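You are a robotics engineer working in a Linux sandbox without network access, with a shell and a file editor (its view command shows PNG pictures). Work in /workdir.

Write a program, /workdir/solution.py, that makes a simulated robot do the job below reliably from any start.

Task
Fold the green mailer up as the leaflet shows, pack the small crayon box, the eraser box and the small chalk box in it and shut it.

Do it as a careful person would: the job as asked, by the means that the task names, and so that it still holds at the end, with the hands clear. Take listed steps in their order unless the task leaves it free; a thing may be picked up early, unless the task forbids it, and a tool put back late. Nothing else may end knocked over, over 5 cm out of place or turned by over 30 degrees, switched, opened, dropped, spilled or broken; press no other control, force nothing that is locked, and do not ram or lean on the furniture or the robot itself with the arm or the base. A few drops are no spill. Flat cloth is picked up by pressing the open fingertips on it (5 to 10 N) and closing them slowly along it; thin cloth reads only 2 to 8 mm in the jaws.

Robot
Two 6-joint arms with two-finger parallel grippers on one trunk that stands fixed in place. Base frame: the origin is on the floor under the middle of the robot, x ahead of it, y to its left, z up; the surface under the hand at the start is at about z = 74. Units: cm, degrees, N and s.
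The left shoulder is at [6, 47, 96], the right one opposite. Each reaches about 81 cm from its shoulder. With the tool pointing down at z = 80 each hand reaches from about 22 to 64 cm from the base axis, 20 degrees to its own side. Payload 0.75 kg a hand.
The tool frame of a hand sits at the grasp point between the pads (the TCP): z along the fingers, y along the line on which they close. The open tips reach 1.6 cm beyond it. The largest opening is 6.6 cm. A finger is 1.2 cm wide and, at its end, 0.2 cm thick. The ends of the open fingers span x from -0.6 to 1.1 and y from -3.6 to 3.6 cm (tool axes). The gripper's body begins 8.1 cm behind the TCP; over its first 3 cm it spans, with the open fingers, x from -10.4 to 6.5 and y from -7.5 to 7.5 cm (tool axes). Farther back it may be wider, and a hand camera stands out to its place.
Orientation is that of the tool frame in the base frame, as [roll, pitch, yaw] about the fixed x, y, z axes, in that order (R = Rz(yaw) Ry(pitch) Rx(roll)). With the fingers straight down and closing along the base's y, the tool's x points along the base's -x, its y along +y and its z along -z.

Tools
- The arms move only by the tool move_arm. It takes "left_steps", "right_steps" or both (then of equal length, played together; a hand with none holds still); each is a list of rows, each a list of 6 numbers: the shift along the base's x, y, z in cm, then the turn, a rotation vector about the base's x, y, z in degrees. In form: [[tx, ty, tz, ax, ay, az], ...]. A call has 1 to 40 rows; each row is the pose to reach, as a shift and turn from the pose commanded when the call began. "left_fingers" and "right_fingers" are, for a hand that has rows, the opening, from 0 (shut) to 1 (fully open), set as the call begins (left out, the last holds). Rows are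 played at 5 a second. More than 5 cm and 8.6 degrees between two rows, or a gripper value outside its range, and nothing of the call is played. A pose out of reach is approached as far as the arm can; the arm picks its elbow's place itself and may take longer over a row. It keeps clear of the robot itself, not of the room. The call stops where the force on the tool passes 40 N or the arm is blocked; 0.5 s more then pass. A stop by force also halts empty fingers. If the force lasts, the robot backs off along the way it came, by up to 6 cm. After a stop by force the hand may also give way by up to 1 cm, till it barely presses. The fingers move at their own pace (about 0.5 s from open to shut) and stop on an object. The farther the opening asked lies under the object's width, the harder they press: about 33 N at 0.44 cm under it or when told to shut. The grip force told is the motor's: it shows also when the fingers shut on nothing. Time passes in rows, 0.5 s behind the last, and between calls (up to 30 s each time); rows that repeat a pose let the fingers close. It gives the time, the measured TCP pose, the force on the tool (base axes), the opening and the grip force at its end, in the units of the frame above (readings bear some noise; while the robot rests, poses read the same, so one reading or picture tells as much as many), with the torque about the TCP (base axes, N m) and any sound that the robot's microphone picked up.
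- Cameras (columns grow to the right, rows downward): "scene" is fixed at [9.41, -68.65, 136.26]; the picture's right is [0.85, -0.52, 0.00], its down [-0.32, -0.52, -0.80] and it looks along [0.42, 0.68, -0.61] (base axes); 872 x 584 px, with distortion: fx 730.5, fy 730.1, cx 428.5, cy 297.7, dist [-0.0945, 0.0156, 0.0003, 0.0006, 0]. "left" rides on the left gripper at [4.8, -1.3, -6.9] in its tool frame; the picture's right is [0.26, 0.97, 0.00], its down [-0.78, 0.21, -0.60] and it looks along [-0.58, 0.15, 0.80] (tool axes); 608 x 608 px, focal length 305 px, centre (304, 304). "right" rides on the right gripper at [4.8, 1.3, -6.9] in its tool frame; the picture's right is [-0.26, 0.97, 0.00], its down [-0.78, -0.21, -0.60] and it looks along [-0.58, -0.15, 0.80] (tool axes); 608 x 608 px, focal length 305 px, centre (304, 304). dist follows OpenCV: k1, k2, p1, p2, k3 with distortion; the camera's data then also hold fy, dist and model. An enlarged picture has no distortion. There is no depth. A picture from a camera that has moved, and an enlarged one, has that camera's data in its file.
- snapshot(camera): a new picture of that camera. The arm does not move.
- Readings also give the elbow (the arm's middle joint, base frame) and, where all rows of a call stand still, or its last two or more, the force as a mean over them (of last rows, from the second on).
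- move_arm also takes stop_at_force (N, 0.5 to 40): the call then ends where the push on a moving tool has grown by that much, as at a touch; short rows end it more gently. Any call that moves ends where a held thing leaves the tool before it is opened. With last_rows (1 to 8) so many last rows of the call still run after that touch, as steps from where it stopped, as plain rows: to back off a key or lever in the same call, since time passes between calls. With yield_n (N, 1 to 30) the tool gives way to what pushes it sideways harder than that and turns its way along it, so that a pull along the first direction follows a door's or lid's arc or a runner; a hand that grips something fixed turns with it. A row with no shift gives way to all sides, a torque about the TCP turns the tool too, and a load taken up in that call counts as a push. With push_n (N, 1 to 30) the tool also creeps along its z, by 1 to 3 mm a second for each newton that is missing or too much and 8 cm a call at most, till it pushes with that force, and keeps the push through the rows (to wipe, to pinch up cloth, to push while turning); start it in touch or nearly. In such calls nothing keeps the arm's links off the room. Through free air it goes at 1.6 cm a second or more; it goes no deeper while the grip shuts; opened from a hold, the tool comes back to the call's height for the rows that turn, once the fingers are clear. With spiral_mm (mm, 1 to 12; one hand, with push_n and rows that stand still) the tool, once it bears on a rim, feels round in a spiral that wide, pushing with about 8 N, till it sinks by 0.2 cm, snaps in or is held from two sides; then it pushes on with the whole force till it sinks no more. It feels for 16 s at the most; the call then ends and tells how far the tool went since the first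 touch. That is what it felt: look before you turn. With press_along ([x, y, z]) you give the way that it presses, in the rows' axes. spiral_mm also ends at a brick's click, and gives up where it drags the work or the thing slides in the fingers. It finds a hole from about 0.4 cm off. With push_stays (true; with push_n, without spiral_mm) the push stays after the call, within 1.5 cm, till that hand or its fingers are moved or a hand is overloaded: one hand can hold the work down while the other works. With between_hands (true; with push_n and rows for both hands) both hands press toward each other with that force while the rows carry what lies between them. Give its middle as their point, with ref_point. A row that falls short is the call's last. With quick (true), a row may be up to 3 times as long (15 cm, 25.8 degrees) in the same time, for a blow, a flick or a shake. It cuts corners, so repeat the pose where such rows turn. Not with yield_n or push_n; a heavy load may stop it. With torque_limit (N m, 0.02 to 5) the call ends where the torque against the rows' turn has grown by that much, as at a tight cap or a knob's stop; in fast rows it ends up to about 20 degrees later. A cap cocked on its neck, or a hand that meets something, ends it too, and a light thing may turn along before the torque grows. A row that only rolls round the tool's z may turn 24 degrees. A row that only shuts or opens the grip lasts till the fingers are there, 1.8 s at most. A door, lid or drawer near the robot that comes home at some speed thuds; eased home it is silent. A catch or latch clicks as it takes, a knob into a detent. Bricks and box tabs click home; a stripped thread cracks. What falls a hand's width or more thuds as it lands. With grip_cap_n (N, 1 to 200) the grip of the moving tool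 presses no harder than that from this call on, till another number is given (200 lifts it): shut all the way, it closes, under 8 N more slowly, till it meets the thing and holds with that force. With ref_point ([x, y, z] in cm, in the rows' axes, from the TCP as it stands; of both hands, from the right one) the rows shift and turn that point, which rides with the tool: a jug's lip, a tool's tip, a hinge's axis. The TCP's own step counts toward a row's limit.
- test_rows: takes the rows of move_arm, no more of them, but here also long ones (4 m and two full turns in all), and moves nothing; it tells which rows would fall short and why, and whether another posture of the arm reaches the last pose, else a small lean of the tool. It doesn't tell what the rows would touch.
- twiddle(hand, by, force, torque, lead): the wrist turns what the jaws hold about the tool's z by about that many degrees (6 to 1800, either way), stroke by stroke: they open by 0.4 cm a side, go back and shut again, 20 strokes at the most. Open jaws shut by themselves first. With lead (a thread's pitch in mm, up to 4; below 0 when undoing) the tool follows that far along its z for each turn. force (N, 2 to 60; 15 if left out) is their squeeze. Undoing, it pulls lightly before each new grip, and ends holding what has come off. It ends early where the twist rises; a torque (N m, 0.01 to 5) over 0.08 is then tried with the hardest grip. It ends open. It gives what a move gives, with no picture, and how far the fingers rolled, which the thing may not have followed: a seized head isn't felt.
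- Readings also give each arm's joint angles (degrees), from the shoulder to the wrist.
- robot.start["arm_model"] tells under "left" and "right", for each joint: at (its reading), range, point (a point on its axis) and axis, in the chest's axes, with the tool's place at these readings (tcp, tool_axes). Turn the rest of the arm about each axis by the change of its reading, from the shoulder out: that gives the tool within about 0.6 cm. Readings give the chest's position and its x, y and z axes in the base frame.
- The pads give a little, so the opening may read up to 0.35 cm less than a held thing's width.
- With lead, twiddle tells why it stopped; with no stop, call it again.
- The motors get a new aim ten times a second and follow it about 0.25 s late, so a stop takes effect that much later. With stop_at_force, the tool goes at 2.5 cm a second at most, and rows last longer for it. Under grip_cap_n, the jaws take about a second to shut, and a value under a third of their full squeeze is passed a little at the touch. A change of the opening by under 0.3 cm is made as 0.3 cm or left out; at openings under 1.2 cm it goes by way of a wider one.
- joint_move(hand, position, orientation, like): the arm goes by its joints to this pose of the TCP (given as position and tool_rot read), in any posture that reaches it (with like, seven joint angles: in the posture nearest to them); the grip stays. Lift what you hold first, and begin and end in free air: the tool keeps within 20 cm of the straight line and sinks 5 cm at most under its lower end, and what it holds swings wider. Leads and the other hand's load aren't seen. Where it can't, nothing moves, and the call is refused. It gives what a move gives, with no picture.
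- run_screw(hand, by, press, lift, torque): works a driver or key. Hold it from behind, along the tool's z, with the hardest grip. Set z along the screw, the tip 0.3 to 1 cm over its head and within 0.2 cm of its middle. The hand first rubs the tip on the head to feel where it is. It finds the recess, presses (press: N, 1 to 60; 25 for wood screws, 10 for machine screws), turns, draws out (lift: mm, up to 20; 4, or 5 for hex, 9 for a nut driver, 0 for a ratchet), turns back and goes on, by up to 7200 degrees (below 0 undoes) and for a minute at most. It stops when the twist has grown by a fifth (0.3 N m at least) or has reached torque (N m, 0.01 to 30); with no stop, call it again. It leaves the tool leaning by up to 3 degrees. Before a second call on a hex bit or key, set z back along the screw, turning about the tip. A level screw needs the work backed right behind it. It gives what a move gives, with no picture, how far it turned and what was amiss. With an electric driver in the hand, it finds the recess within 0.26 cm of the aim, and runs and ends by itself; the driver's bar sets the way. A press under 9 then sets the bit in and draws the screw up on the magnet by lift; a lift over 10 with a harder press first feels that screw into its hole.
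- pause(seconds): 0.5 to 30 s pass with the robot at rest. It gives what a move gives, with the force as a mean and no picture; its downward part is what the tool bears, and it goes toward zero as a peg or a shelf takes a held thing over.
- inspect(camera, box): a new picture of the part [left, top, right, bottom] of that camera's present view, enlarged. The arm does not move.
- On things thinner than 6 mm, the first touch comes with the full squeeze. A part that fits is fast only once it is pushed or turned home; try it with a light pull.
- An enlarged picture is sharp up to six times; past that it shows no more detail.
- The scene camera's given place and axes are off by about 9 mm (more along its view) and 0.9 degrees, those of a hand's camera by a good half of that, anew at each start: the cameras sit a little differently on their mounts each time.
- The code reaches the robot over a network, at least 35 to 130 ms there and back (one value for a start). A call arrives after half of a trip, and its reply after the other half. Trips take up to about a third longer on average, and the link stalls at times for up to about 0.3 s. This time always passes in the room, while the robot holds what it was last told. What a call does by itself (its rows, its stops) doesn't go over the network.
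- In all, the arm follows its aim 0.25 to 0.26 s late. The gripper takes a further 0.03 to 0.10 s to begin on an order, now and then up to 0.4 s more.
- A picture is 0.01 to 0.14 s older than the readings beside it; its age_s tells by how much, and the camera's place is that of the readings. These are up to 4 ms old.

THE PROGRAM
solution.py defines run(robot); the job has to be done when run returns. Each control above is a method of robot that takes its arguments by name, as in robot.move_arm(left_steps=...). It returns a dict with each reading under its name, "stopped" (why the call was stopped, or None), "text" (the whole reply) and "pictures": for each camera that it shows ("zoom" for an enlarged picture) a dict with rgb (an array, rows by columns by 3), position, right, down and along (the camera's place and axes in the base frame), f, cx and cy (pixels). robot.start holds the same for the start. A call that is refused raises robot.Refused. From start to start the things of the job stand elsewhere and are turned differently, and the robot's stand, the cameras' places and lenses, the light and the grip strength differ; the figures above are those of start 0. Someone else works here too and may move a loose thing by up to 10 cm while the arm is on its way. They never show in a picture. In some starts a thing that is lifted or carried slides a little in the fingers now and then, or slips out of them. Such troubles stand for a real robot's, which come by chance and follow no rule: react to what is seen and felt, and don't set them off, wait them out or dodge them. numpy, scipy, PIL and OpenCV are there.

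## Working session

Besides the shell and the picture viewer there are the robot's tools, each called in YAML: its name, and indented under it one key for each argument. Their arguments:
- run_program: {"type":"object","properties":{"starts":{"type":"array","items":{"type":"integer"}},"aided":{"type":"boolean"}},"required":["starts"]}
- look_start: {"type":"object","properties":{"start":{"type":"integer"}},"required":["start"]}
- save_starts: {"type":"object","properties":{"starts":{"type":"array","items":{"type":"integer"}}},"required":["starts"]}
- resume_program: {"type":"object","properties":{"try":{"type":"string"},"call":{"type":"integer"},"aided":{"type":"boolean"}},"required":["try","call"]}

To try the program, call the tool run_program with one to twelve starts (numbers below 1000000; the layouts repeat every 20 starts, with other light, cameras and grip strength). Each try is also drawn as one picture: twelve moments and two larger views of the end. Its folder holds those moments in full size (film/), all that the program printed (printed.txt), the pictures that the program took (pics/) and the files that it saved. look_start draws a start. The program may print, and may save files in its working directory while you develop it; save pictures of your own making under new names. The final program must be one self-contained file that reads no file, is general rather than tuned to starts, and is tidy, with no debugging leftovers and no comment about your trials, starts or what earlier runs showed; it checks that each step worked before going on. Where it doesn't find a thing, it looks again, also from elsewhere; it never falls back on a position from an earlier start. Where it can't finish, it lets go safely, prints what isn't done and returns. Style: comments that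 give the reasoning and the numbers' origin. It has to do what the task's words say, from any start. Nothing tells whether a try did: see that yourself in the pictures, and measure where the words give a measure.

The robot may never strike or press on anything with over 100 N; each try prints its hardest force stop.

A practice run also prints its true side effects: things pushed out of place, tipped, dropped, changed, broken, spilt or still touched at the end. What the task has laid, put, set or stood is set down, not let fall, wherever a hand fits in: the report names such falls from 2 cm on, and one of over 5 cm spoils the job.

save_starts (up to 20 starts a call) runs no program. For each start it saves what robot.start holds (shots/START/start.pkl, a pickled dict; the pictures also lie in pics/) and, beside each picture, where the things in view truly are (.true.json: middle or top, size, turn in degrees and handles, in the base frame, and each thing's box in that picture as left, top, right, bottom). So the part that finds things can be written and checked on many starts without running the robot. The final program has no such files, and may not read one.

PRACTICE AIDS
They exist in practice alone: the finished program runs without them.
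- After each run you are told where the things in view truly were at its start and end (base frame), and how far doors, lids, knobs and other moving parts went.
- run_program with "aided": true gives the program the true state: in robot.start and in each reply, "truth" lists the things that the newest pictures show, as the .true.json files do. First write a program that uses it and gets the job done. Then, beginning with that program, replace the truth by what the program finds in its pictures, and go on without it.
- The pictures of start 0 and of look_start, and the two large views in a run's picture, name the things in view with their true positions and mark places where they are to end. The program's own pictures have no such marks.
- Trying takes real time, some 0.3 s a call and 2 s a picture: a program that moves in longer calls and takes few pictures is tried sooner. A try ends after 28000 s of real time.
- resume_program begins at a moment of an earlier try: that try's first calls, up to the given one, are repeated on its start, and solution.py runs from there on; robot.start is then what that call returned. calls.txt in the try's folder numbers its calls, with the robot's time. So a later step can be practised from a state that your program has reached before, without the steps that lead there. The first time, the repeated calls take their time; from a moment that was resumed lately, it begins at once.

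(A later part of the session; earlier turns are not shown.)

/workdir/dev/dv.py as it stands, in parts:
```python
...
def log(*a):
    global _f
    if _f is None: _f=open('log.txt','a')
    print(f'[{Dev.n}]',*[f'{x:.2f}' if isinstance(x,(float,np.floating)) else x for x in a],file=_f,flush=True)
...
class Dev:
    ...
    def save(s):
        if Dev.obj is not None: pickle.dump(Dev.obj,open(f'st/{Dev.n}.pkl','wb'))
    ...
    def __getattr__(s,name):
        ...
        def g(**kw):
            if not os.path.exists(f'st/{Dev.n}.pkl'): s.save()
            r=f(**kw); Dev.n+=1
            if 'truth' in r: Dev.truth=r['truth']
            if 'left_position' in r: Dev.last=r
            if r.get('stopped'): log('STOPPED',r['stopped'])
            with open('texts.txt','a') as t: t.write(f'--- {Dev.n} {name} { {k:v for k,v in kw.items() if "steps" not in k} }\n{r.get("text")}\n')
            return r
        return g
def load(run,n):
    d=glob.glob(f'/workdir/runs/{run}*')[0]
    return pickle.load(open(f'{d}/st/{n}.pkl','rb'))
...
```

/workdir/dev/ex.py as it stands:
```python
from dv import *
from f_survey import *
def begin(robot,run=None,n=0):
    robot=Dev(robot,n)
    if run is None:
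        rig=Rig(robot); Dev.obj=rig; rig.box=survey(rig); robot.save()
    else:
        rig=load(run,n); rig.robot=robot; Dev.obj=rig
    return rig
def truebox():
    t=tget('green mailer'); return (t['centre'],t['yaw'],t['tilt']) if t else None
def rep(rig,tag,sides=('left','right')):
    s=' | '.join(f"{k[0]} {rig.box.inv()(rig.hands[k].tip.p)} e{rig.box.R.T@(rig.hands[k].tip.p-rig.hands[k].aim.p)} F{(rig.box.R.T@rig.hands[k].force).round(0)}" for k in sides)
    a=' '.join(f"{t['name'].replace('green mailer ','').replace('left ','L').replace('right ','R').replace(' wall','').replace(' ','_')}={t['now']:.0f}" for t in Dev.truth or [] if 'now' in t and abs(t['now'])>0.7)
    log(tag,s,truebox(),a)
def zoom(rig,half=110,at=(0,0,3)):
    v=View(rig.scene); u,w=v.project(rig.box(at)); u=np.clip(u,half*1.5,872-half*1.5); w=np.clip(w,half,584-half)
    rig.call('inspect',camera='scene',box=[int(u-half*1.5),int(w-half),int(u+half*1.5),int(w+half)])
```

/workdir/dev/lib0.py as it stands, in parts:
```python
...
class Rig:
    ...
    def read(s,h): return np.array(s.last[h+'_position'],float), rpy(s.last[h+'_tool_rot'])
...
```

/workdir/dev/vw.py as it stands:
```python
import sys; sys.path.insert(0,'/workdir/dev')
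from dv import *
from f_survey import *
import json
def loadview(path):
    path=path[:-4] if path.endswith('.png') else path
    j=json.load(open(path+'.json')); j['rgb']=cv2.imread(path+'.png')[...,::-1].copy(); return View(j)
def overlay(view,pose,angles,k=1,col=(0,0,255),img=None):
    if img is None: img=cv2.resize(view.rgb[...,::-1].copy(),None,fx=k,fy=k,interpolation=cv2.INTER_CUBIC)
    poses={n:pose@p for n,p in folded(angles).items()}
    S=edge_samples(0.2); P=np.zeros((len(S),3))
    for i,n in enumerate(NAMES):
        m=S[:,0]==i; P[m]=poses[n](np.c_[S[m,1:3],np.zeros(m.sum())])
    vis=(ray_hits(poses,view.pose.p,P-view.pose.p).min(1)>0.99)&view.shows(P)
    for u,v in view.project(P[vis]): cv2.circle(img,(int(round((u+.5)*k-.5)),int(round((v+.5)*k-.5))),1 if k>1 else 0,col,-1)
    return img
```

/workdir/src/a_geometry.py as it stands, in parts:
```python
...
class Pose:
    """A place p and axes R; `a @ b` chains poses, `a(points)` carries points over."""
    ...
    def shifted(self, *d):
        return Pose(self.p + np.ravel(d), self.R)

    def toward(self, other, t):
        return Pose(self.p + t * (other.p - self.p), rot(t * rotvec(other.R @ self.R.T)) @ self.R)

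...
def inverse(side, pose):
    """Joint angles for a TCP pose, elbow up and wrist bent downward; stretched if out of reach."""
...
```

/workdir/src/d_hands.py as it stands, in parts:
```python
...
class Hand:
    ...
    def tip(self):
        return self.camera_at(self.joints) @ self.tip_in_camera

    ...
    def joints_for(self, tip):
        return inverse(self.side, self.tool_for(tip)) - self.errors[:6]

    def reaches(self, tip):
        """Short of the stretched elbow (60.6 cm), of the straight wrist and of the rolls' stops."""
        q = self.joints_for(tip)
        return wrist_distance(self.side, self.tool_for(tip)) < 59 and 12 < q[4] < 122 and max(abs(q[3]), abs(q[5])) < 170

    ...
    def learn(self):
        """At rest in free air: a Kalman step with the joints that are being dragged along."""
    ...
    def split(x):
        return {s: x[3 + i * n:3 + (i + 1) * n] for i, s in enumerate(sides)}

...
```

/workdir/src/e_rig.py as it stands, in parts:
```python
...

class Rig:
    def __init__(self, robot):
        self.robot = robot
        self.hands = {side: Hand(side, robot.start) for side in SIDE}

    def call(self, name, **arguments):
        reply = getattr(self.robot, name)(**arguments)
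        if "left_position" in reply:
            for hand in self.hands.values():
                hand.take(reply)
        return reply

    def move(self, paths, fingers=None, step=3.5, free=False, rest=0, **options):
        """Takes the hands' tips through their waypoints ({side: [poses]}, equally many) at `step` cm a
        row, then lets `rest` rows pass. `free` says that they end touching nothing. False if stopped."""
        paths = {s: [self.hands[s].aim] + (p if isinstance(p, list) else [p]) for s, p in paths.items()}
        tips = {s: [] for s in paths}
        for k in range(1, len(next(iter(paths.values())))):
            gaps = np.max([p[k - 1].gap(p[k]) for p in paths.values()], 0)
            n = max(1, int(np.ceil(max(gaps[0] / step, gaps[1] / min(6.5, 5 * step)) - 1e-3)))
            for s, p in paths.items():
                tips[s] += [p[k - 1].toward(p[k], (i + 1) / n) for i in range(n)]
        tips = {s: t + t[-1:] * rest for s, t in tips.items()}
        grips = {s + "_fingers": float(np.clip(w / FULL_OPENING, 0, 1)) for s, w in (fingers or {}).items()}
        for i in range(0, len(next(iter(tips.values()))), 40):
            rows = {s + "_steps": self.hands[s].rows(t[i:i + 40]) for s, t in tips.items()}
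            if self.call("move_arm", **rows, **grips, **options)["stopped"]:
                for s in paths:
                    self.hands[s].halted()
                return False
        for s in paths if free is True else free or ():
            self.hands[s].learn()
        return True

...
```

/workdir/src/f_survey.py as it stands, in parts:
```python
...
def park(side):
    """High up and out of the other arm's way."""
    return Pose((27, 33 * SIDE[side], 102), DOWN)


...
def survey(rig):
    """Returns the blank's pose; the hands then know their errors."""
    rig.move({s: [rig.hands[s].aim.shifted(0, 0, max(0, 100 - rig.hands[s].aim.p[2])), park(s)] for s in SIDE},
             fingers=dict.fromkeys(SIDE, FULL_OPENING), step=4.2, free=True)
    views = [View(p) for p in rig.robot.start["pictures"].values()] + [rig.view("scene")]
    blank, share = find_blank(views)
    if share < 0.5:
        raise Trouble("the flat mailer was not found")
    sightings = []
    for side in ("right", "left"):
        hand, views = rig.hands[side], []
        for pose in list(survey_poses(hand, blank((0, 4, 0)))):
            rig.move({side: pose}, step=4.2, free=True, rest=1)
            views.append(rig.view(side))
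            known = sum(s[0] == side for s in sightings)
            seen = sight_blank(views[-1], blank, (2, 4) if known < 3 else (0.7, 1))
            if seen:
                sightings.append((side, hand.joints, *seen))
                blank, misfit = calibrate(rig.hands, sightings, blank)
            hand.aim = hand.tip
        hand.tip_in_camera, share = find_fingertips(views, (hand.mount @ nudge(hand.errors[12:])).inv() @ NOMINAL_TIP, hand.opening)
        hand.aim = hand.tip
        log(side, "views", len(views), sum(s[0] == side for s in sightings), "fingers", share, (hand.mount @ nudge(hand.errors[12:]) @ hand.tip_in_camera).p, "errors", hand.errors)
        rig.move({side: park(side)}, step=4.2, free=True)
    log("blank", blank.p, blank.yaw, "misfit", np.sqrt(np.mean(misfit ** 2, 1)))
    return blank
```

```bash
cd /workdir/runs/010_start2; grep -v -E "torque|chest|elbow|allow|gripper_force|grip_width" texts.txt | sed -n '/--- 43/,$p' | grep -v "^left" | cut -c1-300; ls -t film | head -20
```

```text
--- 43 move_arm {'right_fingers': 0.6060606060606061}
clock: 67.6
right_position: [24.08, -19.04, 81.64]
right_tool_rot: [167.0, 1.8, 86.1]
right_force: [0.8, 1.3, 0.4]
right_joint angles: [64.7, 12.8, 0.0, 126.8, -20.4, 39.0, 174.1]
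right hand out of reach, approached as far as the arm can: row 18 (row 18: the arm would meet the robot's body; short by 3.4 cm and 0.0 degrees)
--- 44 move_arm {}
clock: 68.5
right_position: [24.11, -18.91, 79.61]
right_tool_rot: [167.6, 0.5, 86.3]
right_force: [-0.5, 1.1, 1.1]
right_joint angles: [64.1, 15.8, 0.0, 127.7, -21.2, 34.0, 175.1]
right hand out of reach, approached as far as the arm can: row 1 (row 1: joint 6 at its end (1 is at the shoulder); short by 1.2 cm and 1.0 degrees)
--- 45 move_arm {}
clock: 69.3
right_position: [24.08, -18.79, 79.04]
right_tool_rot: [167.8, 0.4, 86.5]
right_force: [-0.7, 0.3, 1.8]
right_joint angles: [64.1, 16.8, 0.0, 127.8, -21.4, 32.9, 175.3]
right hand out of reach, approached as far as the arm can: row 1 (row 1: joint 6 at its end (1 is at the shoulder); short by 0.8 cm and 1.0 degrees)
--- 46 move_arm {}
clock: 70.1
right_position: [24.14, -18.77, 78.51]
right_tool_rot: [168.0, 0.2, 86.6]
right_force: [1.1, 0.7, 0.9]
right_joint angles: [63.9, 17.7, 0.0, 127.8, -21.5, 31.8, 175.3]
--- 47 move_arm {}
clock: 70.9
right_position: [24.16, -18.77, 78.5]
right_tool_rot: [168.0, 0.2, 86.6]
right_force: [-0.7, 0.3, 1.6]
right_joint angles: [63.9, 17.7, 0.0, 127.8, -21.5, 31.7, 175.3]
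right hand out of reach, approached as far as the arm can: row 1 (row 1: joint 6 at its end (1 is at the shoulder); short by 0.9 cm and 1.0 degrees)
00_0s.png
01_3s.png
02_10s.png
03_22s.png
04_27s.png
05_33s.png
06_40s.png
07_45s.png
08_51s.png
09_63s.png
10_68s.png
11_71s.png
```

View /workdir/runs/010_start2/film.png

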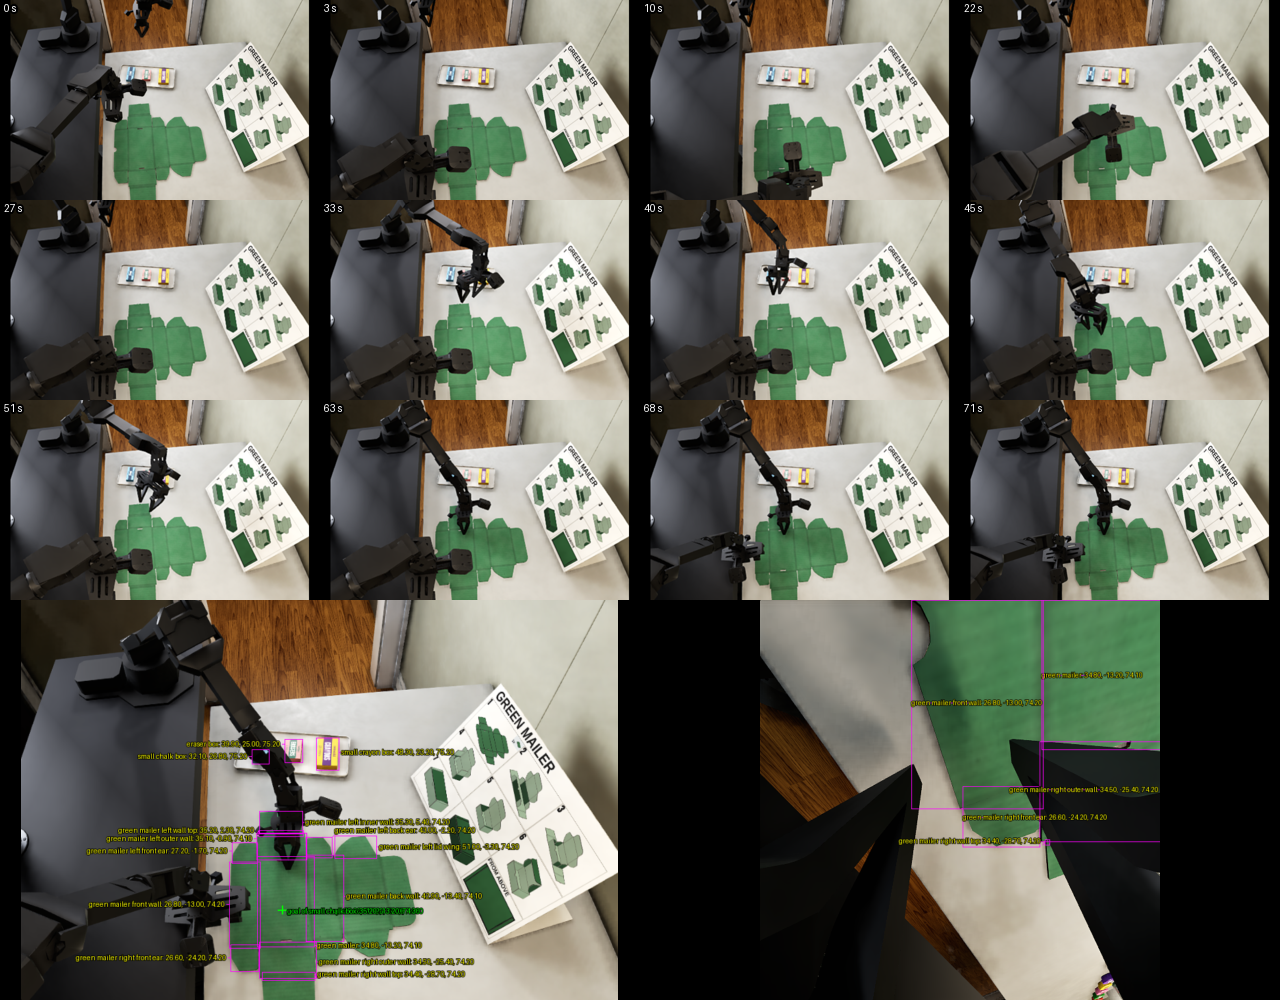

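```bash
cd /workdir; cat > /tmp/t.py <<'EOF'
from vw import *
for side in SIDE:
  prev=None
  for n in range(1,44):
    try: r=load('010',n)
    except Exception as e: continue
    h=r.hands[side]
    if prev is not None and np.abs(h.joints-prev).max()>0.02:
        print(side[0],n,'dq',(h.joints-prev).round(0),'lag',inverse(side,h.command)-h.joints,'lead',h.lead.round(1),'play',h.play)
    prev=h.joints
EOF
dev/py /tmp/t.py
```

```text
l 3 dq [ 0. -0.  0. -0.  0.  0.] lag [ 0.25 -0.51  0.43 -0.01  0.22  0.18] lead [ 1.  -1.   1.  -0.3  1.   1. ] play [0.33 0.67 0.59 0.27 0.28 0.27]
l 5 dq [-0.  0.  0.  0.  0. -0.] lag [ 0.25 -0.52  0.4  -0.06  0.18  0.19] lead [ 1.  -1.   1.  -0.3  1.   1. ] play [0.33 0.67 0.59 0.27 0.28 0.27]
l 7 dq [ 0. -0.  0. -0. -0.  0.] lag [ 0.21 -0.47  0.3  -0.06  0.23  0.15] lead [ 1.  -1.   1.  -0.3  1.   1. ] play [0.33 0.67 0.59 0.27 0.28 0.27]
l 9 dq [ 0.  0.  0. -0.  0.  0.] lag [ 0.12 -0.48  0.29  0.02  0.19  0.05] lead [ 1.  -1.   1.  -0.3  1.   1. ] play [0.33 0.67 0.59 0.27 0.28 0.27]
l 11 dq [ 0. -0.  0. -0.  0.  0.] lag [ 0.1  -0.45  0.26  0.02  0.19  0.03] lead [ 1.  -1.   1.  -0.3  1.   1. ] play [0.33 0.67 0.59 0.27 0.28 0.27]
l 13 dq [-0. -0.  0.  0.  0. -0.] lag [ 0.1  -0.42  0.24  0.02  0.18  0.03] lead [ 1.  -1.   1.  -0.3  1.   1. ] play [0.33 0.67 0.59 0.27 0.28 0.27]
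l 15 dq [ 0. -0.  0. -0. -0.  0.] lag [ 0.07 -0.35  0.14  0.02  0.21  0.  ] lead [ 1.  -1.   1.  -0.3  1.   1. ] play [0.33 0.67 0.59 0.27 0.28 0.27]
l 19 dq [ 0. -0.  0.  0.  0. -0.] lag [ 29.55  65.27 -76.46   6.32   0.36  29.83] lead [ 1.  1. -1.  1.  1.  1.] play [0.33 0.67 0.59 0.27 0.28 0.27]
l 20 dq [ 29.  66. -77.   6.   1.  30.] lag [ 0.32  0.17 -0.7   0.28  0.32  0.27] lead [ 1.  1. -1.  1.  1.  1.] play [0.32 0.15 0.63 0.27 0.28 0.27]
l 22 dq [-18.   0.  13.  21.  -5. -64.] lag [-0.14 -0.35 -0.79  0.22  0.21 -0.34] lead [-1.  1. -1.  1.  1. -1.] play [0.17 0.1  0.76 0.25 0.21 0.35]
l 24 dq [ -0. -17.  38.   3. -34. -57.] lag [-0.3  -0.84  0.41  0.29 -0.35 -0.41] lead [-1. -1.  1.  1. -1. -1.] play [0.23 0.81 0.49 0.32 0.3  0.41]
l 26 dq [-7. -2. 14. 38.  2. 28.] lag [-0.23 -1.05  0.37  0.32 -0.16  0.38] lead [-1. -1.  1.  1. -1.  1.] play [0.24 1.06 0.4  0.35 0.22 0.35]
l 28 dq [  37.   -1.   -9. -105.  -18.  142.] lag [ 0.25  0.44 -0.58 -0.08  0.18  0.44] lead [ 1.  1. -1. -1.  1.  1.] play [0.25 0.48 0.53 0.1  0.23 0.37]
l 30 dq [-10.  19. -36.  37.  20.   4.] lag [-0.18  0.01 -0.69  0.24  0.17  0.35] lead [-1.  1. -1.  1.  1.  1.] play [0.2  0.1  0.63 0.22 0.19 0.36]
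l 32 dq [ -9.   9. -21.  16.  16.  30.] lag [-0.22 -0.13 -0.94  0.32  0.29  0.35] lead [-1.  1. -1.  1.  1.  1.] play [0.22 0.1  0.7  0.26 0.14 0.36]
l 34 dq [ -8.  -6.   9.  15.  14. -72.] lag [-0.23 -0.8  -1.21  0.25 -0.01 -0.43] lead [-1. -1. -1.  1.  1. -1.] play [0.22 0.8  1.12 0.28 0.1  0.44]
l 36 dq [-13. -68.  66. -30.   9. -35.] lag [-0.22 -0.89  0.94 -0.34  0.02 -0.42] lead [-1. -1.  1. -1.  1. -1.] play [0.22 0.89 0.95 0.34 0.1  0.44]
l 37 dq [ 19.  66. -38.  37. -51.  -9.] lag [ 0.57 -1.03 -2.33 -0.96  1.03  1.41] lead [ 1. -1. -1. -1.  1.  1.] play [0.3  0.58 1.11 0.39 0.1  0.44]
l 38 dq [ 0.  0. -2. -1.  1.  1.] lag [ 0.48 -1.58  2.03  0.65 -0.51 -0.71] lead [ 1. -1.  1.  1. -1. -1.] play [0.32 0.86 1.2  0.31 0.1  0.38]
l 39 dq [ 0. -0.  2.  0. -0. -0.] lag [ 0.46 -1.51 -1.69  0.01 -0.23 -0.5 ] lead [ 1.  -1.  -1.   0.2 -1.  -1. ] play [0.33 0.99 0.65 0.3  0.13 0.41]
l 40 dq [ 0. -0. -1.  0. -0. -1.] lag [ 0.43  5.52  0.03  4.13 -3.7  -4.73] lead [ 1.   1.  -0.2  1.  -1.  -1. ] play [0.32 0.97 0.57 0.3  0.13 0.36]
l 41 dq [ 0.  4.  1.  4. -4. -4.] lag [ 0.33  3.11 -2.08  1.61 -1.19 -2.16] lead [ 1.  1. -1.  1. -1. -1.] play [0.32 1.01 0.57 0.28 0.13 0.37]
l 42 dq [ 0.  1. -1.  2. -1. -2.] lag [ 0.28  1.76 -0.73 -0.62  0.16  0.23] lead [ 1.  1. -1.  1. -1. -1.] play [0.32 1.01 0.57 0.28 0.13 0.37]
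l 43 dq [ 0.  0. -0. -0.  0. -0.] lag [ 0.26  1.7  -0.61 -0.51  0.14  0.23] lead [ 1.  1. -1.  1. -1. -1.] play [0.32 1.01 0.57 0.28 0.13 0.37]
r 3 dq [ 15.  28. -15.   7. -19.  12.] lag [ 0.31  0.49 -0.73  0.3  -0.25  0.32] lead [ 1.  1. -1.  1. -1.  1.] play [0.31 0.47 0.71 0.28 0.26 0.32]
r 5 dq [-19.  16. -13.  16.  13. -68.] lag [-0.2   0.17 -0.79  0.21  0.2  -0.32] lead [-1.  1. -1.  1.  1. -1.] play [0.23 0.16 0.77 0.25 0.22 0.34]
r 7 dq [-16. -16.  33.  15. -24. -76.] lag [-0.28 -0.53  0.45  0.26 -0.35 -0.39] lead [-1. -1.  1.  1. -1. -1.] play [0.27 0.5  0.5  0.29 0.31 0.37]
r 9 dq [-11.   7.   5.  18.  14.  42.] lag [-0.3   0.45  0.43  0.32  0.35  0.31] lead [-1.  1.  1.  1.  1.  1.] play [0.29 0.45 0.45 0.31 0.34 0.32]
r 11 dq [ 27. -42.  39.  34. -51.  14.] lag [ 0.29 -0.35  0.25  0.09 -0.1   0.64] lead [ 1. -1.  1.  1. -1.  1.] play [0.3  0.38 0.26 0.34 0.2  0.37]
r 13 dq [ 17.  38. -46. -71.  13. 122.] lag [ 0.34  0.08 -0.59 -0.19  0.18  0.39] lead [ 1.  1. -1. -1.  1.  1.] play [0.32 0.1  0.55 0.22 0.2  0.37]
r 15 dq [ -9.  10. -22.   8.  21.  34.] lag [-0.33 -0.11 -0.58  0.14  0.19  0.34] lead [-1.  1. -1.  1.  1.  1.] play [0.33 0.1  0.58 0.15 0.19 0.36]
r 17 dq [ -0.   9. -21.  -4.  30. -53.] lag [ 0.35 -0.16 -0.62 -0.17  0.16 -0.28] lead [ 1.  1. -1. -1.  1. -1.] play [0.34 0.1  0.62 0.17 0.16 0.29]
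r 19 dq [ -5. -47.  39. -21.   6. -29.] lag [-0.37 -0.49  0.52 -0.22  0.08 -0.29] lead [-1. -1.  1. -1.  1. -1.] play [0.36 0.47 0.53 0.2  0.1  0.29]
r 20 dq [-0. -0.  0. -0.  0. -0.] lag [-0.29 -0.31  0.33 -0.13  0.04 -0.21] lead [-1. -1.  1. -1.  1. -1.] play [0.36 0.47 0.53 0.2  0.1  0.29]
r 22 dq [-0. -0.  0.  0.  0. -0.] lag [-0.21 -0.3   0.28 -0.18 -0.01 -0.13] lead [-1. -1.  1. -1.  1. -1.] play [0.36 0.47 0.53 0.2  0.1  0.29]
r 24 dq [ 0. -0.  0. -0.  0.  0.] lag [-0.27 -0.28  0.22 -0.15 -0.1  -0.19] lead [-1. -1.  1. -1.  1. -1.] play [0.36 0.47 0.53 0.2  0.1  0.29]
r 26 dq [-0. -0.  0. -0.  0. -0.] lag [-0.25 -0.25  0.19 -0.15 -0.11 -0.16] lead [-1. -1.  1. -1.  1. -1.] play [0.36 0.47 0.53 0.2  0.1  0.29]
r 30 dq [-0. -0.  0.  0.  0.  0.] lag [-0.2  -0.2   0.14 -0.16 -0.11 -0.22] lead [-1. -1.  1. -1.  1. -1.] play [0.36 0.47 0.53 0.2  0.1  0.29]
r 32 dq [-0.  0. -0. -0.  0. -0.] lag [-0.17 -0.2   0.17 -0.15 -0.13 -0.19] lead [-1. -1.  1. -1.  1. -1.] play [0.36 0.47 0.53 0.2  0.1  0.29]
r 34 dq [-0. -0. -0. -0.  0. -0.] lag [-0.15 -0.19  0.18 -0.15 -0.15 -0.17] lead [-1. -1.  1. -1.  1. -1.] play [0.36 0.47 0.53 0.2  0.1  0.29]
r 36 dq [-0. -0.  0. -0.  0. -0.] lag [-0.14 -0.16  0.15 -0.15 -0.16 -0.16] lead [-1. -1.  1. -1.  1. -1.] play [0.36 0.47 0.53 0.2  0.1  0.29]
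r 37 dq [ 0. -0.  0. -0. -0.  0.] lag [-0.16 -0.09  0.12 -0.1  -0.1  -0.19] lead [-1. -1.  1. -1.  1. -1.] play [0.36 0.47 0.53 0.2  0.1  0.29]
r 43 dq [ 32.  31.  13. -23. -49. 141.] lag [-0.6   5.53  1.59 -4.   -7.94  5.28] lead [-1.  1.  1. -1. -1.  1.] play [0.37 0.5  0.29 0.19 0.16 0.33]
```

```bash
cd /workdir; python3 - <<'EOF'
s=open('/workdir/src/e_rig.py').read()
s=s.replace('''class Rig:''','''def strides(length, step, first, last):
    """Shares of a leg done after each row. A path ends slowly, or the joints would coast on."""
    for n in range(1, 1000):
        k = np.arange(n)
        d = np.min([np.full(n, step), 1.2 + 1.2 * k if first else k + step, 0.35 + 0.7 * k[::-1] if last else k + step], 0)
        if d.sum() >= length:
            return np.cumsum(d) / d.sum()


class Rig:''')
a=s.index('        for k in range(1, len(next'); b=s.index('        tips = {s: t + t[-1:]')
s=s[:a]+'''        legs = len(next(iter(paths.values()))) - 1
        for k in range(legs):
            # A row may go 5 cm or turn 8.6 degrees.
            length = np.max([p[k].gap(p[k + 1]) * vec(1, 5 / 8.6) for p in paths.values()])
            for s, p in paths.items():
                tips[s] += [p[k].toward(p[k + 1], t) for t in strides(length, step, k == 0, k == legs - 1)]
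'''+s[b:]
s=s.replace('''            if self.call("move_arm", **rows, **grips, **options)["stopped"]:''','''            reply = self.call("move_arm", **rows, **grips, **options)
            if reply["stopped"] or "out of reach" in reply["text"]:''')
s=s.replace('''        paths = {s: [self.hands[s].aim]''','''        self.robot.save()
        paths = {s: [self.hands[s].aim]''')
s=s.replace('step=3.5, free','step=4.0, free')
open('/workdir/src/e_rig.py','w').write(s)
s=open('/workdir/src/f_survey.py').read()
s=s.replace("step=4.2, ","").replace(", rest=1","")
open('/workdir/src/f_survey.py','w').write(s)
s=open('/workdir/dev/dv.py').read()
s=s.replace("            if r.get('stopped'): log('STOPPED',r['stopped'])\n","""            if r.get('stopped'): log('STOPPED',r['stopped'])
            for l in r.get('text','').split('\\n'):
                if 'out of reach' in l or 'sound' in l or 'heard' in l: log('NOTE',l[:220])
""")
open('/workdir/dev/dv.py','w').write(s)
EOF
cat > solution.py <<'EOF'
import sys; sys.path.insert(0,'/workdir/dev')
from ex import *
def run(robot):
    robot=Dev(robot); rig=Rig(robot); Dev.obj=None
    rng=np.random.default_rng(1); data=[]
    def rnd(side):
        s=SIDE[side]
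        while 1:
            p=Pose((rng.uniform(30,48),s*rng.uniform(10,22),rng.uniform(84,90)),rx(-s*rng.uniform(0,35))@ry(rng.uniform(-15,15))@rz(rng.uniform(-60,60))@DOWN)
            if side=='left': p.p[1]-=14
            else: p.p[1]-=14
            if rig.hands[side].reaches(p) and rig.hands[side].joints_for(p)[4]>25: return p
    rig.move({s:park(s) for s in SIDE},free=True)
    for i in range(7):
        P={s:rnd(s) for s in SIDE}
        for k,(d,step) in enumerate((((0,0,0),4),((0,0,-3),2),((0,0,-0.6),1),(rng.normal(size=3)*[1,1,0],1),(rng.normal(size=3)*0.3,0.5),((0,0,3),1))):
            P={s:p.shifted(d) for s,p in P.items()}
            b={s:rig.hands[s].command for s in SIDE}
            rig.move(P,step=step)
            for s,h in rig.hands.items():
                data.append((s,b[s],h.command,h.reading,h.lead.copy(),Dev.last['clock']))
                log(s[0],k,'err',h.tip.p-P[s].p,'lag',inverse(s,h.command)-h.joints,'lead',h.lead.round(1),'play',h.play); h.learn()
    pickle.dump(data,open('data.pkl','wb'))
EOF
```

```text
(no output)
```

resume_program:
  try: "runs/010_start2"
  call: 0

```text
refused: call: 1 to 47 in that try
```

```bash
cd /workdir/runs/; ls; cd $(ls -d 0* | tail -1); sort -s -k2,2 log.txt | cut -c1-175
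```

```text
002_start0
003_start0
004_start4
005_start17
005_start2
006_start17
007_start2
008_start2
009_start2
010_start2
[36] [ 34.7  -12.51  74.14] -91.76 ([34.3, -12.4, 74.1], -92.0, 0)
[46] above l [-5.6   1.65  0.03] e[0.4  0.15 0.83] F[-5. -3.  9.] | r [ 5.64 -9.84  2.56] e[0. 0. 0.] F[-1.  1.  1.] ([34.8, -13.2, 74.1], -92.0, 0) 
[36] blank [ 34.7  -12.51  74.14] -91.76 misfit [0.61 0.37 0.62 0.55 0.33 0.67 0.95 0.49 0.67 0.25 0.77 0.81 0.41 0.67 0.39 0.69]
[42] hold l [-5.65  1.63  0.03] e[0.35 0.13 0.83] F[-5. -4.  9.] | r [20.66 -7.68 27.75] e[ 0.11 -0.45 -0.03] F[-1.  0. -0.] ([34.8, -13.1, 74.1], -92.0, 0) 
[35] left views 8 8 fingers 1.00 [0.35 0.06 1.89] errors [-0.15 -0.31  0.53  0.79 -1.29 -4.62  0.14  0.03 -0.07 -0.06 -0.18  0.02  0.3   0.24  0.28  0.02 -0.01  0.15]
[41] near l [-6.44  1.13  0.34] e[0. 0. 0.] F[-4. -2.  3.] | r [20.66 -7.68 27.75] e[ 0.11 -0.45 -0.03] F[-0.  0. -1.] ([34.3, -12.4, 74.1], -92.0, 0) 
[18] right views 8 8 fingers 1.00 [ 0.41 -0.    1.77] errors [ 0.    0.41 -0.31 -1.96 -0.89 -0.07  0.   -0.   -0.17 -0.03 -0.47  0.   -0.19  0.03  1.29 -0.06  0.23  0.18]
[47] z0.6 l [-5.57  1.65  0.03] e[0.43 0.15 0.83] F[-5. -3.  9.] | r [ 5.64 -9.82  2.55] e[0. 0. 0.] F[-0. -1.  2.] ([34.8, -13.2, 74.1], -92.0, 0) 
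```

run_program:
  starts: [2]
  aided: true

```text
start 2: the program ran to its end; ended at 66 s after 43 calls; force stops 0; side effects: none; picture: runs/011_start2/film.png
truly, at the start (base frame, cm): green mailer middle [34.3, -12.4, 74.1], turned -92.0 degrees; small crayon box middle [48.3, 23.2, 75.2], turned -99.0 degrees; green mailer inside top [34.7, -12.4, 74.3], turned -92.0 degrees; eraser box middle [39.9, 25.0, 75.2], turned -99.0 degrees; small chalk box middle [32.1, 26.8, 75.2], turned -99.0 degrees; green mailer left front ear middle [26.8, -0.9, 74.1], turned to -0.0 degrees (shut 90.0, open 0.0); green mailer front wall middle [26.3, -12.2, 74.1], turned to 0.0 degrees (shut 90.0, open 0.0); green mailer left outer wall middle [34.7, -0.1, 74.1], turned to -0.0 degrees (shut 90.0, open 0.0); green mailer left wall top middle [34.8, 3.1, 74.1], turned to -0.0 degrees (shut 90.0, open 0.0); green mailer left inner wall middle [34.9, 6.2, 74.1], turned to -0.0 degrees (shut 90.0, open 0.0); green mailer left back ear middle [42.6, -1.4, 74.1], turned to 0.0 degrees (shut 90.0, open 0.0); green mailer back wall middle [42.4, -12.6, 74.1], turned to -0.0 degrees (shut 90.0, open 0.0); green mailer right front ear middle [26.1, -23.4, 74.1], turned to -0.0 degrees (shut 90.0, open 0.0); green mailer right outer wall middle [34.0, -24.6, 74.1], turned to -0.0 degrees (shut 90.0, open 0.0); supply tray middle [39.9, 25.0, 74.5], turned -102.0 degrees; green mailer right wall top middle [33.9, -27.9, 74.1], turned to -0.0 degrees (shut 90.0, open 0.0)
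truly, at the end (base frame, cm): green mailer middle [34.3, -12.4, 74.1], turned -92.0 degrees; small crayon box middle [48.3, 23.2, 75.2], turned -99.0 degrees; green mailer inside top [34.7, -12.4, 74.3], turned -92.0 degrees; eraser box middle [39.9, 25.0, 75.2], turned -99.0 degrees; small chalk box middle [32.1, 26.8, 75.2], turned -99.0 degrees; green mailer right wall top middle [33.9, -27.9, 74.1], turned to -0.0 degrees (shut 90.0, open 0.0); green mailer right outer wall middle [34.0, -24.6, 74.1], turned to -0.0 degrees (shut 90.0, open 0.0); green mailer right inner wall middle [33.8, -31.0, 74.1], turned to -0.0 degrees (shut 90.0, open 0.0); green mailer right front ear middle [26.1, -23.4, 74.1], turned to -0.0 degrees (shut 90.0, open 0.0); green mailer right back ear middle [41.9, -23.9, 74.1], turned to 0.0 degrees (shut 90.0, open 0.0); green mailer left inner wall middle [34.9, 6.2, 74.1], turned to -0.0 degrees (shut 90.0, open 0.0); green mailer left wall top middle [34.8, 3.1, 74.1], turned to -0.0 degrees (shut 90.0, open 0.0); green mailer left back ear middle [42.6, -1.4, 74.1], turned to 0.0 degrees (shut 90.0, open 0.0); green mailer left outer wall middle [34.7, -0.1, 74.1], turned to -0.0 degrees (shut 90.0, open 0.0); green mailer left lid wing middle [50.6, -2.5, 74.1], turned to 0.0 degrees (shut 90.0, open 0.0); green mailer front wall middle [26.3, -12.2, 74.1], turned to 0.0 degrees (shut 90.0, open 0.0)
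truly, parts that move: green mailer left front ear turns from 90 (shut) to 0 (open) degrees: -0 at the start, -0 to -0 on the way, -0 at the end; green mailer front wall turns from 90 (shut) to 0 (open) degrees: 0 at the start, 0 to 0 on the way, 0 at the end; green mailer left outer wall turns from 90 (shut) to 0 (open) degrees: -0 at the start, -0 to -0 on the way, -0 at the end; green mailer left wall top turns from 90 (shut) to 0 (open) degrees: -0 at the start, -0 to -0 on the way, -0 at the end; green mailer left inner wall turns from 90 (shut) to 0 (open) degrees: -0 at the start, -0 to -0 on the way, -0 at the end; green mailer left back ear turns from 90 (shut) to 0 (open) degrees: 0 at the start, 0 to 0 on the way, 0 at the end; green mailer back wall turns from 90 (shut) to 0 (open) degrees: -0 at the start, -0 to -0 on the way, -0 at the end; green mailer right front ear turns from 90 (shut) to 0 (open) degrees: -0 at the start, -0 to -0 on the way, -0 at the end
```

```bash
cd /workdir/runs/; cd $(ls -d 0* | tail -1); pwd; sort -s -k2,2 log.txt | cut -c1-175 | sed 's/lead.*play/play/; s/  */ /g'
```

```text
/workdir/runs/011_start2
[2] l 0 err [ 0.07 0.12 -0.71] lag [ 0.36 -0.13 -0.6 0.33 0.19 -0.43] play [0.33 0.68 0.58 0.27 0.28 0.27]
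[3] l 1 err [-0.23 0.16 -0.29] lag [ 0.25 0.41 0.1 0.22 -0.03 -0.62] play [0.34 0.44 0.62 0.26 0.27 0.29]
[4] l 2 err [-0.18 -0.05 -0.05] lag [-0.16 0.36 -0.79 -0.83 -0.03 1.03] play [0.33 0.28 0.38 0.23 0.28 0.3 ]
[5] l 3 err [-0.08 0.06 -0.47] lag [ 0.29 -0.73 0.7 0.36 -0.48 0. ] play [0.34 0.12 0.45 0.26 0.3 0.29]
[6] l 4 err [-0.14 0.07 -0.3 ] lag [-0.34 -0.72 -0.01 -0.09 -0.4 -0.18] play [0.34 0.43 0.49 0.1 0.33 0.27]
[7] l 5 err [-0.18 0.04 -0.2 ] lag [-0.33 -0.78 -0.27 0.19 -0.38 -0.3 ] play [0.35 0.49 0.49 0.1 0.34 0.26]
[8] l 0 err [ 0.21 0.08 -0.14] lag [-0.06 -0.35 1.05 1.75 -1.41 -0.35] play [0.34 0.56 0.5 0.1 0.12 0.21]
[9] l 1 err [ 0.11 0.4 -0.4 ] lag [-0.5 0.08 0.38 1.58 -0.45 -0.64] play [0.31 0.34 0.54 0.1 0.1 0.21]
[10] l 2 err [ 0.03 0.12 -0.06] lag [-0.32 0.33 0.15 0.32 -0.13 -0.46] play [0.36 0.25 0.4 0.18 0.2 0.29]
[11] l 3 err [-0.01 0.01 -0.92] lag [-0.27 -1.6 1.07 -0.03 -0.58 -0.22] play [0.35 0.21 0.37 0.19 0.2 0.31]
[12] l 4 err [ 0.06 -0.01 0.17] lag [-0.34 -0.52 0.19 -0.04 0.04 -0.33] play [0.35 0.8 0.38 0.19 0.2 0.32]
[13] l 5 err [0.03 0.08 0.04] lag [-0.19 -0.64 -0.48 -0.29 0.15 0.49] play [0.35 0.74 0.38 0.19 0.19 0.32]
[14] l 0 err [0.09 0.07 0.17] lag [ 0.56 0.83 -0.27 -0.42 -0.1 -0.12] play [0.35 0.73 0.4 0.21 0.19 0.35]
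[15] l 1 err [-0.01 0.04 -0.03] lag [ 0.43 0.77 0.29 -0.33 -0.13 -0.35] play [0.38 0.75 0.41 0.22 0.18 0.34]
[16] l 2 err [ 0.07 -0.07 -0.02] lag [ 0.45 0.59 0.61 -0.32 -0.19 -0.36] play [0.38 0.74 0.39 0.22 0.17 0.35]
[17] l 3 err [ 0. 0.04 -0.03] lag [ 0.36 -0.63 0.13 -0.1 0.09 -0.21] play [0.39 0.75 0.4 0.23 0.17 0.35]
[18] l 4 err [-0.07 0.09 0.02] lag [ 0.34 0.88 -0.66 0.17 0.18 0.45] play [0.39 0.71 0.4 0.22 0.17 0.35]
[19] l 5 err [-0.02 -0.05 0.01] lag [ 0.09 -0.77 -0.4 0.07 0.2 0.19] play [0.38 0.75 0.46 0.23 0.18 0.37]
[20] l 0 err [-0.05 -0.17 -0.19] lag [ 0. -0.55 1.15 -1.02 -1.63 -0.32] play [0.38 0.75 0.45 0.22 0.18 0.36]
[21] l 1 err [-0.13 0.1 0.08] lag [ 0.42 0.74 0.12 -0.15 -0.24 -0.09] play [0.38 0.49 0.49 0.13 0.15 0.37]
[22] l 2 err [-0.01 -0.01 0.09] lag [ 0.4 0.67 -0.07 -0.14 0.15 0.23] play [0.38 0.43 0.42 0.13 0.19 0.36]
[23] l 3 err [-0.09 0.18 -0.68] lag [ 0.43 -0.94 0.02 -0.06 0.11 0.35] play [0.38 0.45 0.46 0.13 0.19 0.36]
[24] l 4 err [ 0.01 0.07 -0.05] lag [ 0.31 -0.64 0.34 0.33 -0.03 -0.45] play [0.38 0.69 0.39 0.13 0.19 0.32]
[25] l 5 err [-0.03 -0.1 -0.35] lag [-0.05 -1.45 0.34 0.08 -0.29 0.02] play [0.38 0.71 0.37 0.1 0.19 0.24]
[26] l 0 err [-0.15 0.1 -0.23] lag [ 0.02 0.25 0.16 -1.23 -0.69 0.36] play [0.38 0.83 0.3 0.1 0.15 0.25]
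[27] l 1 err [-0.14 -0.14 -0.08] lag [ 0.31 0.59 0.21 -0.5 0.05 -0.1 ] play [0.38 0.62 0.37 0.13 0.13 0.24]
[28] l 2 err [-0.05 -0.12 0.13] lag [-0. 0.8 0.21 -0.38 0.07 0.12] play [0.35 0.6 0.35 0.14 0.1 0.23]
[29] l 3 err [ 0.07 0.02 -0.07] lag [-0.29 -1.01 1. -0.1 -0.56 -0.25] play [0.35 0.61 0.38 0.14 0.1 0.23]
[30] l 4 err [ 0. 0.16 -0.34] lag [ 0.36 -1.16 0.55 -0.1 -0.29 0.23] play [0.34 0.72 0.38 0.14 0.1 0.23]
[31] l 5 err [ 0.06 -0.08 -0.1 ] lag [ 0.27 -1.53 0.79 -0. -0.62 0.33] play [0.34 0.81 0.38 0.14 0.1 0.23]
[32] l 0 err [-0.02 0.06 0.53] lag [-0.18 0.03 0.17 2.03 0. -1.75] play [0.32 0.87 0.29 0.14 0.1 0.27]
[33] l 1 err [-0.1 0.13 -0.02] lag [-0.37 1.04 -0.21 0.24 0.18 -0.45] play [0.33 0.78 0.28 0.21 0.1 0.27]
[34] l 2 err [-0.07 0.12 -0.18] lag [-0.35 0.77 -0.4 0.38 -0.08 -0.36] play [0.33 0.85 0.23 0.21 0.1 0.32]
[35] l 3 err [ 0.04 -0.04 0.23] lag [ 0.05 -0.59 0.33 -0.14 -0.26 0.19] play [0.33 0.83 0.31 0.21 0.11 0.31]
[36] l 4 err [0.02 0.03 0.03] lag [ 0.27 -0.1 0.3 0.17 -0.08 0.05] play [0.33 0.73 0.32 0.22 0.12 0.3 ]
[37] l 5 err [-0.03 -0.01 -0.03] lag [-0.03 -0.93 0.09 0.37 -0.4 -0.17] play [0.33 0.73 0.31 0.11 0.12 0.26]
[38] l 0 err [-0.14 0.03 -0.55] lag [-0.25 0.33 -0.59 -0.57 0.35 0.21] play [0.33 0.79 0.28 0.1 0.1 0.25]
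[39] l 1 err [ 0.08 -0.01 0.06] lag [ 0.05 0.58 0.53 -0.09 -0.22 -0.11] play [0.33 0.63 0.32 0.12 0.1 0.25]
[40] l 2 err [0.09 0.04 0.09] lag [ 0.3 0.68 0.51 0.19 -0.28 -0.27] play [0.34 0.65 0.36 0.11 0.11 0.24]
[41] l 3 err [-0.03 -0.03 -0.13] lag [-0.07 0.5 -0.32 0.17 0.14 -0.05] play [0.34 0.66 0.37 0.11 0.12 0.24]
[42] l 4 err [-0.07 -0.03 -0.1 ] lag [ 0.28 0.55 -0.38 0.06 0.14 0.23] play [0.34 0.65 0.37 0.12 0.12 0.25]
[43] l 5 err [-0.17 -0.09 -0.36] lag [ 0. -1.01 -0.41 -0.39 0.19 0.75] play [0.33 0.63 0.37 0.12 0.12 0.24]
[2] r 0 err [-0.23 0.15 -0.48] lag [-0.13 0.07 -0.7 -0.77 0.26 0. ] play [0.33 0.68 0.59 0.27 0.28 0.27]
[3] r 1 err [-0.09 -0.19 -0.18] lag [ 0.43 0.35 0.47 -0.14 -0.31 -0.02] play [0.3 0.49 0.66 0.26 0.28 0.27]
[4] r 2 err [-0.03 0.02 -0.08] lag [0.33 0.59 0.1 0.1 0.31 0.07] play [0.34 0.4 0.57 0.2 0.31 0.27]
[5] r 3 err [-0.07 -0.05 -0.51] lag [ 0.38 -1.02 0.54 0.04 -0.08 -0.23] play [0.34 0.33 0.53 0.2 0.24 0.18]
[6] r 4 err [-0.03 0.03 0.02] lag [ 0.12 -0.74 -0.34 -0.01 -0.06 -0.29] play [0.35 0.65 0.53 0.2 0.24 0.18]
[7] r 5 err [ 0.15 -0.05 -0.01] lag [-0.1 -1.01 0.07 0.09 -0.24 0.44] play [0.35 0.67 0.47 0.21 0.16 0.2 ]
[8] r 0 err [-0.1 0.03 0.11] lag [ 0.35 -0.89 0.91 -1.8 -1.34 1.5 ] play [0.35 0.72 0.44 0.16 0.15 0.25]
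[9] r 1 err [-0.2 0.07 -0.39] lag [ 0.31 0.53 0.06 -0.54 0.13 0.43] play [0.35 0.87 0.4 0.1 0.17 0.25]
[10] r 2 err [-0.09 0.02 -0.05] lag [ 0.11 0.76 0.22 -0.16 -0.17 -0.01] play [0.33 0.74 0.35 0.18 0.18 0.25]
[11] r 3 err [-0.37 -0.08 -0.2 ] lag [ 0.25 0.8 -0.81 -0.11 -0.06 0.09] play [0.33 0.74 0.34 0.18 0.18 0.25]
[12] r 4 err [ 0.02 -0.12 -0.06] lag [ 0.47 0.55 -0.29 -0.09 -0.19 0.23] play [0.33 0.73 0.51 0.18 0.2 0.24]
[13] r 5 err [-0. -0.12 0.04] lag [ 0.47 -0.64 -0.5 -0.12 0.08 0.43] play [0.34 0.71 0.48 0.18 0.2 0.24]
[14] r 0 err [ 0.17 -0.02 0.22] lag [ 0.08 -0.74 1.19 1.18 -0.33 -0.84] play [0.35 0.69 0.49 0.17 0.19 0.25]
[15] r 1 err [-0.05 -0.19 -0.09] lag [-0.3 0.81 0.27 0.6 -0.07 -0.77] play [0.36 0.73 0.51 0.21 0.2 0.25]
[16] r 2 err [-0.03 -0.13 -0.18] lag [-0.05 0.71 0.11 0.34 0.28 -0.55] play [0.32 0.72 0.48 0.23 0.18 0.33]
[17] r 3 err [0.03 0.17 0.16] lag [ 0.24 -0.52 0.44 -0.17 -0.02 0.46] play [0.32 0.72 0.46 0.23 0.16 0.35]
[18] r 4 err [-0.04 0.04 0.01] lag [-0.46 -0.68 -0.33 0.07 -0.03 -0.24] play [0.3 0.64 0.48 0.22 0.15 0.35]
[19] r 5 err [0.1 0.04 0.03] lag [-0.24 -0.75 -0.31 -0.36 0.11 0.66] play [0.33 0.65 0.46 0.15 0.11 0.35]
[20] r 0 err [0.07 0.04 0.15] lag [-0.2 -0.52 0.94 1.38 -0.32 -1.02] play [0.33 0.65 0.4 0.16 0.11 0.36]
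[21] r 1 err [-0.08 -0.06 -0.14] lag [-0.53 0.52 0.52 0.84 -0.19 -0.87] play [0.32 0.69 0.4 0.19 0.1 0.37]
[22] r 2 err [ 0.02 -0.09 0.08] lag [-0.19 0.74 0.26 0.17 -0.11 -0.33] play [0.35 0.55 0.37 0.19 0.1 0.4 ]
[23] r 3 err [0.05 0.08 0.05] lag [ 0.34 -0.52 0.32 -0.11 0.09 0.22] play [0.33 0.58 0.37 0.19 0.1 0.4 ]
[24] r 4 err [-0.05 -0.05 0.02] lag [ 0.38 -0.43 0.24 -0.2 0.09 0.32] play [0.33 0.55 0.38 0.18 0.1 0.34]
[25] r 5 err [ 0. -0.08 -0.17] lag [ 0.41 -0.86 -0.26 0. -0.03 0.36] play [0.34 0.53 0.37 0.19 0.1 0.34]
[26] r 0 err [-0.15 -0.08 -0.38] lag [ 0.43 0.37 -0.81 -0.39 0.41 1. ] play [0.34 0.59 0.37 0.16 0.1 0.34]
[27] r 1 err [-0.08 0.02 0.05] lag [ 0.16 0.56 0.43 0.12 -0.31 0.28] play [0.33 0.49 0.41 0.16 0.1 0.35]
[28] r 2 err [-0.05 0.07 0.02] lag [-0.54 0.44 0.53 0.45 -0.33 -0.54] play [0.33 0.48 0.41 0.15 0.13 0.35]
[29] r 3 err [-0.23 0.06 -0.2 ] lag [ 0.23 0.34 -0.58 0.1 0.04 -0.08] play [0.38 0.48 0.41 0.23 0.14 0.37]
[30] r 4 err [-0.03 -0.06 -0.36] lag [-0.27 -0.88 -0.44 -0.26 0.18 -0.04] play [0.36 0.41 0.46 0.19 0.12 0.36]
[31] r 5 err [ 0.16 -0.06 -0.15] lag [ 0.18 -1.07 -0.02 -0.07 -0.09 -0.02] play [0.35 0.62 0.45 0.19 0.12 0.28]
[32] r 0 err [-0.01 0.05 0.12] lag [-0.34 -0.37 0.14 -0.02 0.47 -0.27] play [0.34 0.71 0.44 0.18 0.13 0.26]
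[33] r 1 err [ 0.07 -0.11 0.18] lag [-0.07 0.77 0.59 0.07 -0.39 -0.38] play [0.34 0.62 0.45 0.17 0.13 0.26]
[34] r 2 err [ 0.01 -0.05 -0. ] lag [ 0.47 0.67 0.42 0.02 -0.15 -0.1 ] play [0.34 0.67 0.46 0.16 0.15 0.27]
[35] r 3 err [-0.01 -0.07 0.04] lag [ 0.47 -0.52 0.29 0.05 -0.07 0.29] play [0.36 0.67 0.46 0.16 0.16 0.27]
[36] r 4 err [0.02 0.07 0.02] lag [ 0.22 -0.6 0.47 0.16 -0.04 -0.26] play [0.37 0.63 0.45 0.16 0.15 0.27]
[37] r 5 err [ 0.18 -0.04 -0.01] lag [-0.25 -0.93 0.03 0.04 -0.1 0.43] play [0.37 0.62 0.45 0.16 0.15 0.22]
[38] r 0 err [ 0.1 -0.04 0.51] lag [ 1.15 0.03 0.57 -1.48 -0.89 1.72] play [0.37 0.66 0.35 0.12 0.12 0.24]
[39] r 1 err [-0.07 -0. -0.07] lag [ 0.27 0.6 0.09 -0.01 0.27 -0.03] play [0.36 0.55 0.38 0.13 0.12 0.23]
[40] r 2 err [-0.15 0. -0.08] lag [-0.26 0.68 0.06 0.2 0.14 -0.45] play [0.36 0.61 0.36 0.13 0.12 0.19]
[41] r 3 err [-0.14 -0.09 -0.14] lag [-0.38 0.35 -0.2 0.35 -0.42 -0.37] play [0.36 0.63 0.34 0.13 0.11 0.24]
[42] r 4 err [ 0.11 -0. 0.17] lag [-0.17 -0.39 0.5 -0.02 -0.41 -0.18] play [0.36 0.56 0.31 0.14 0.1 0.25]
[43] r 5 err [-0.16 -0.07 -0.13] lag [ 0.43 -0.45 -0.79 -0.52 0.47 0.63] play [0.34 0.52 0.34 0.13 0.15 0.25]
```

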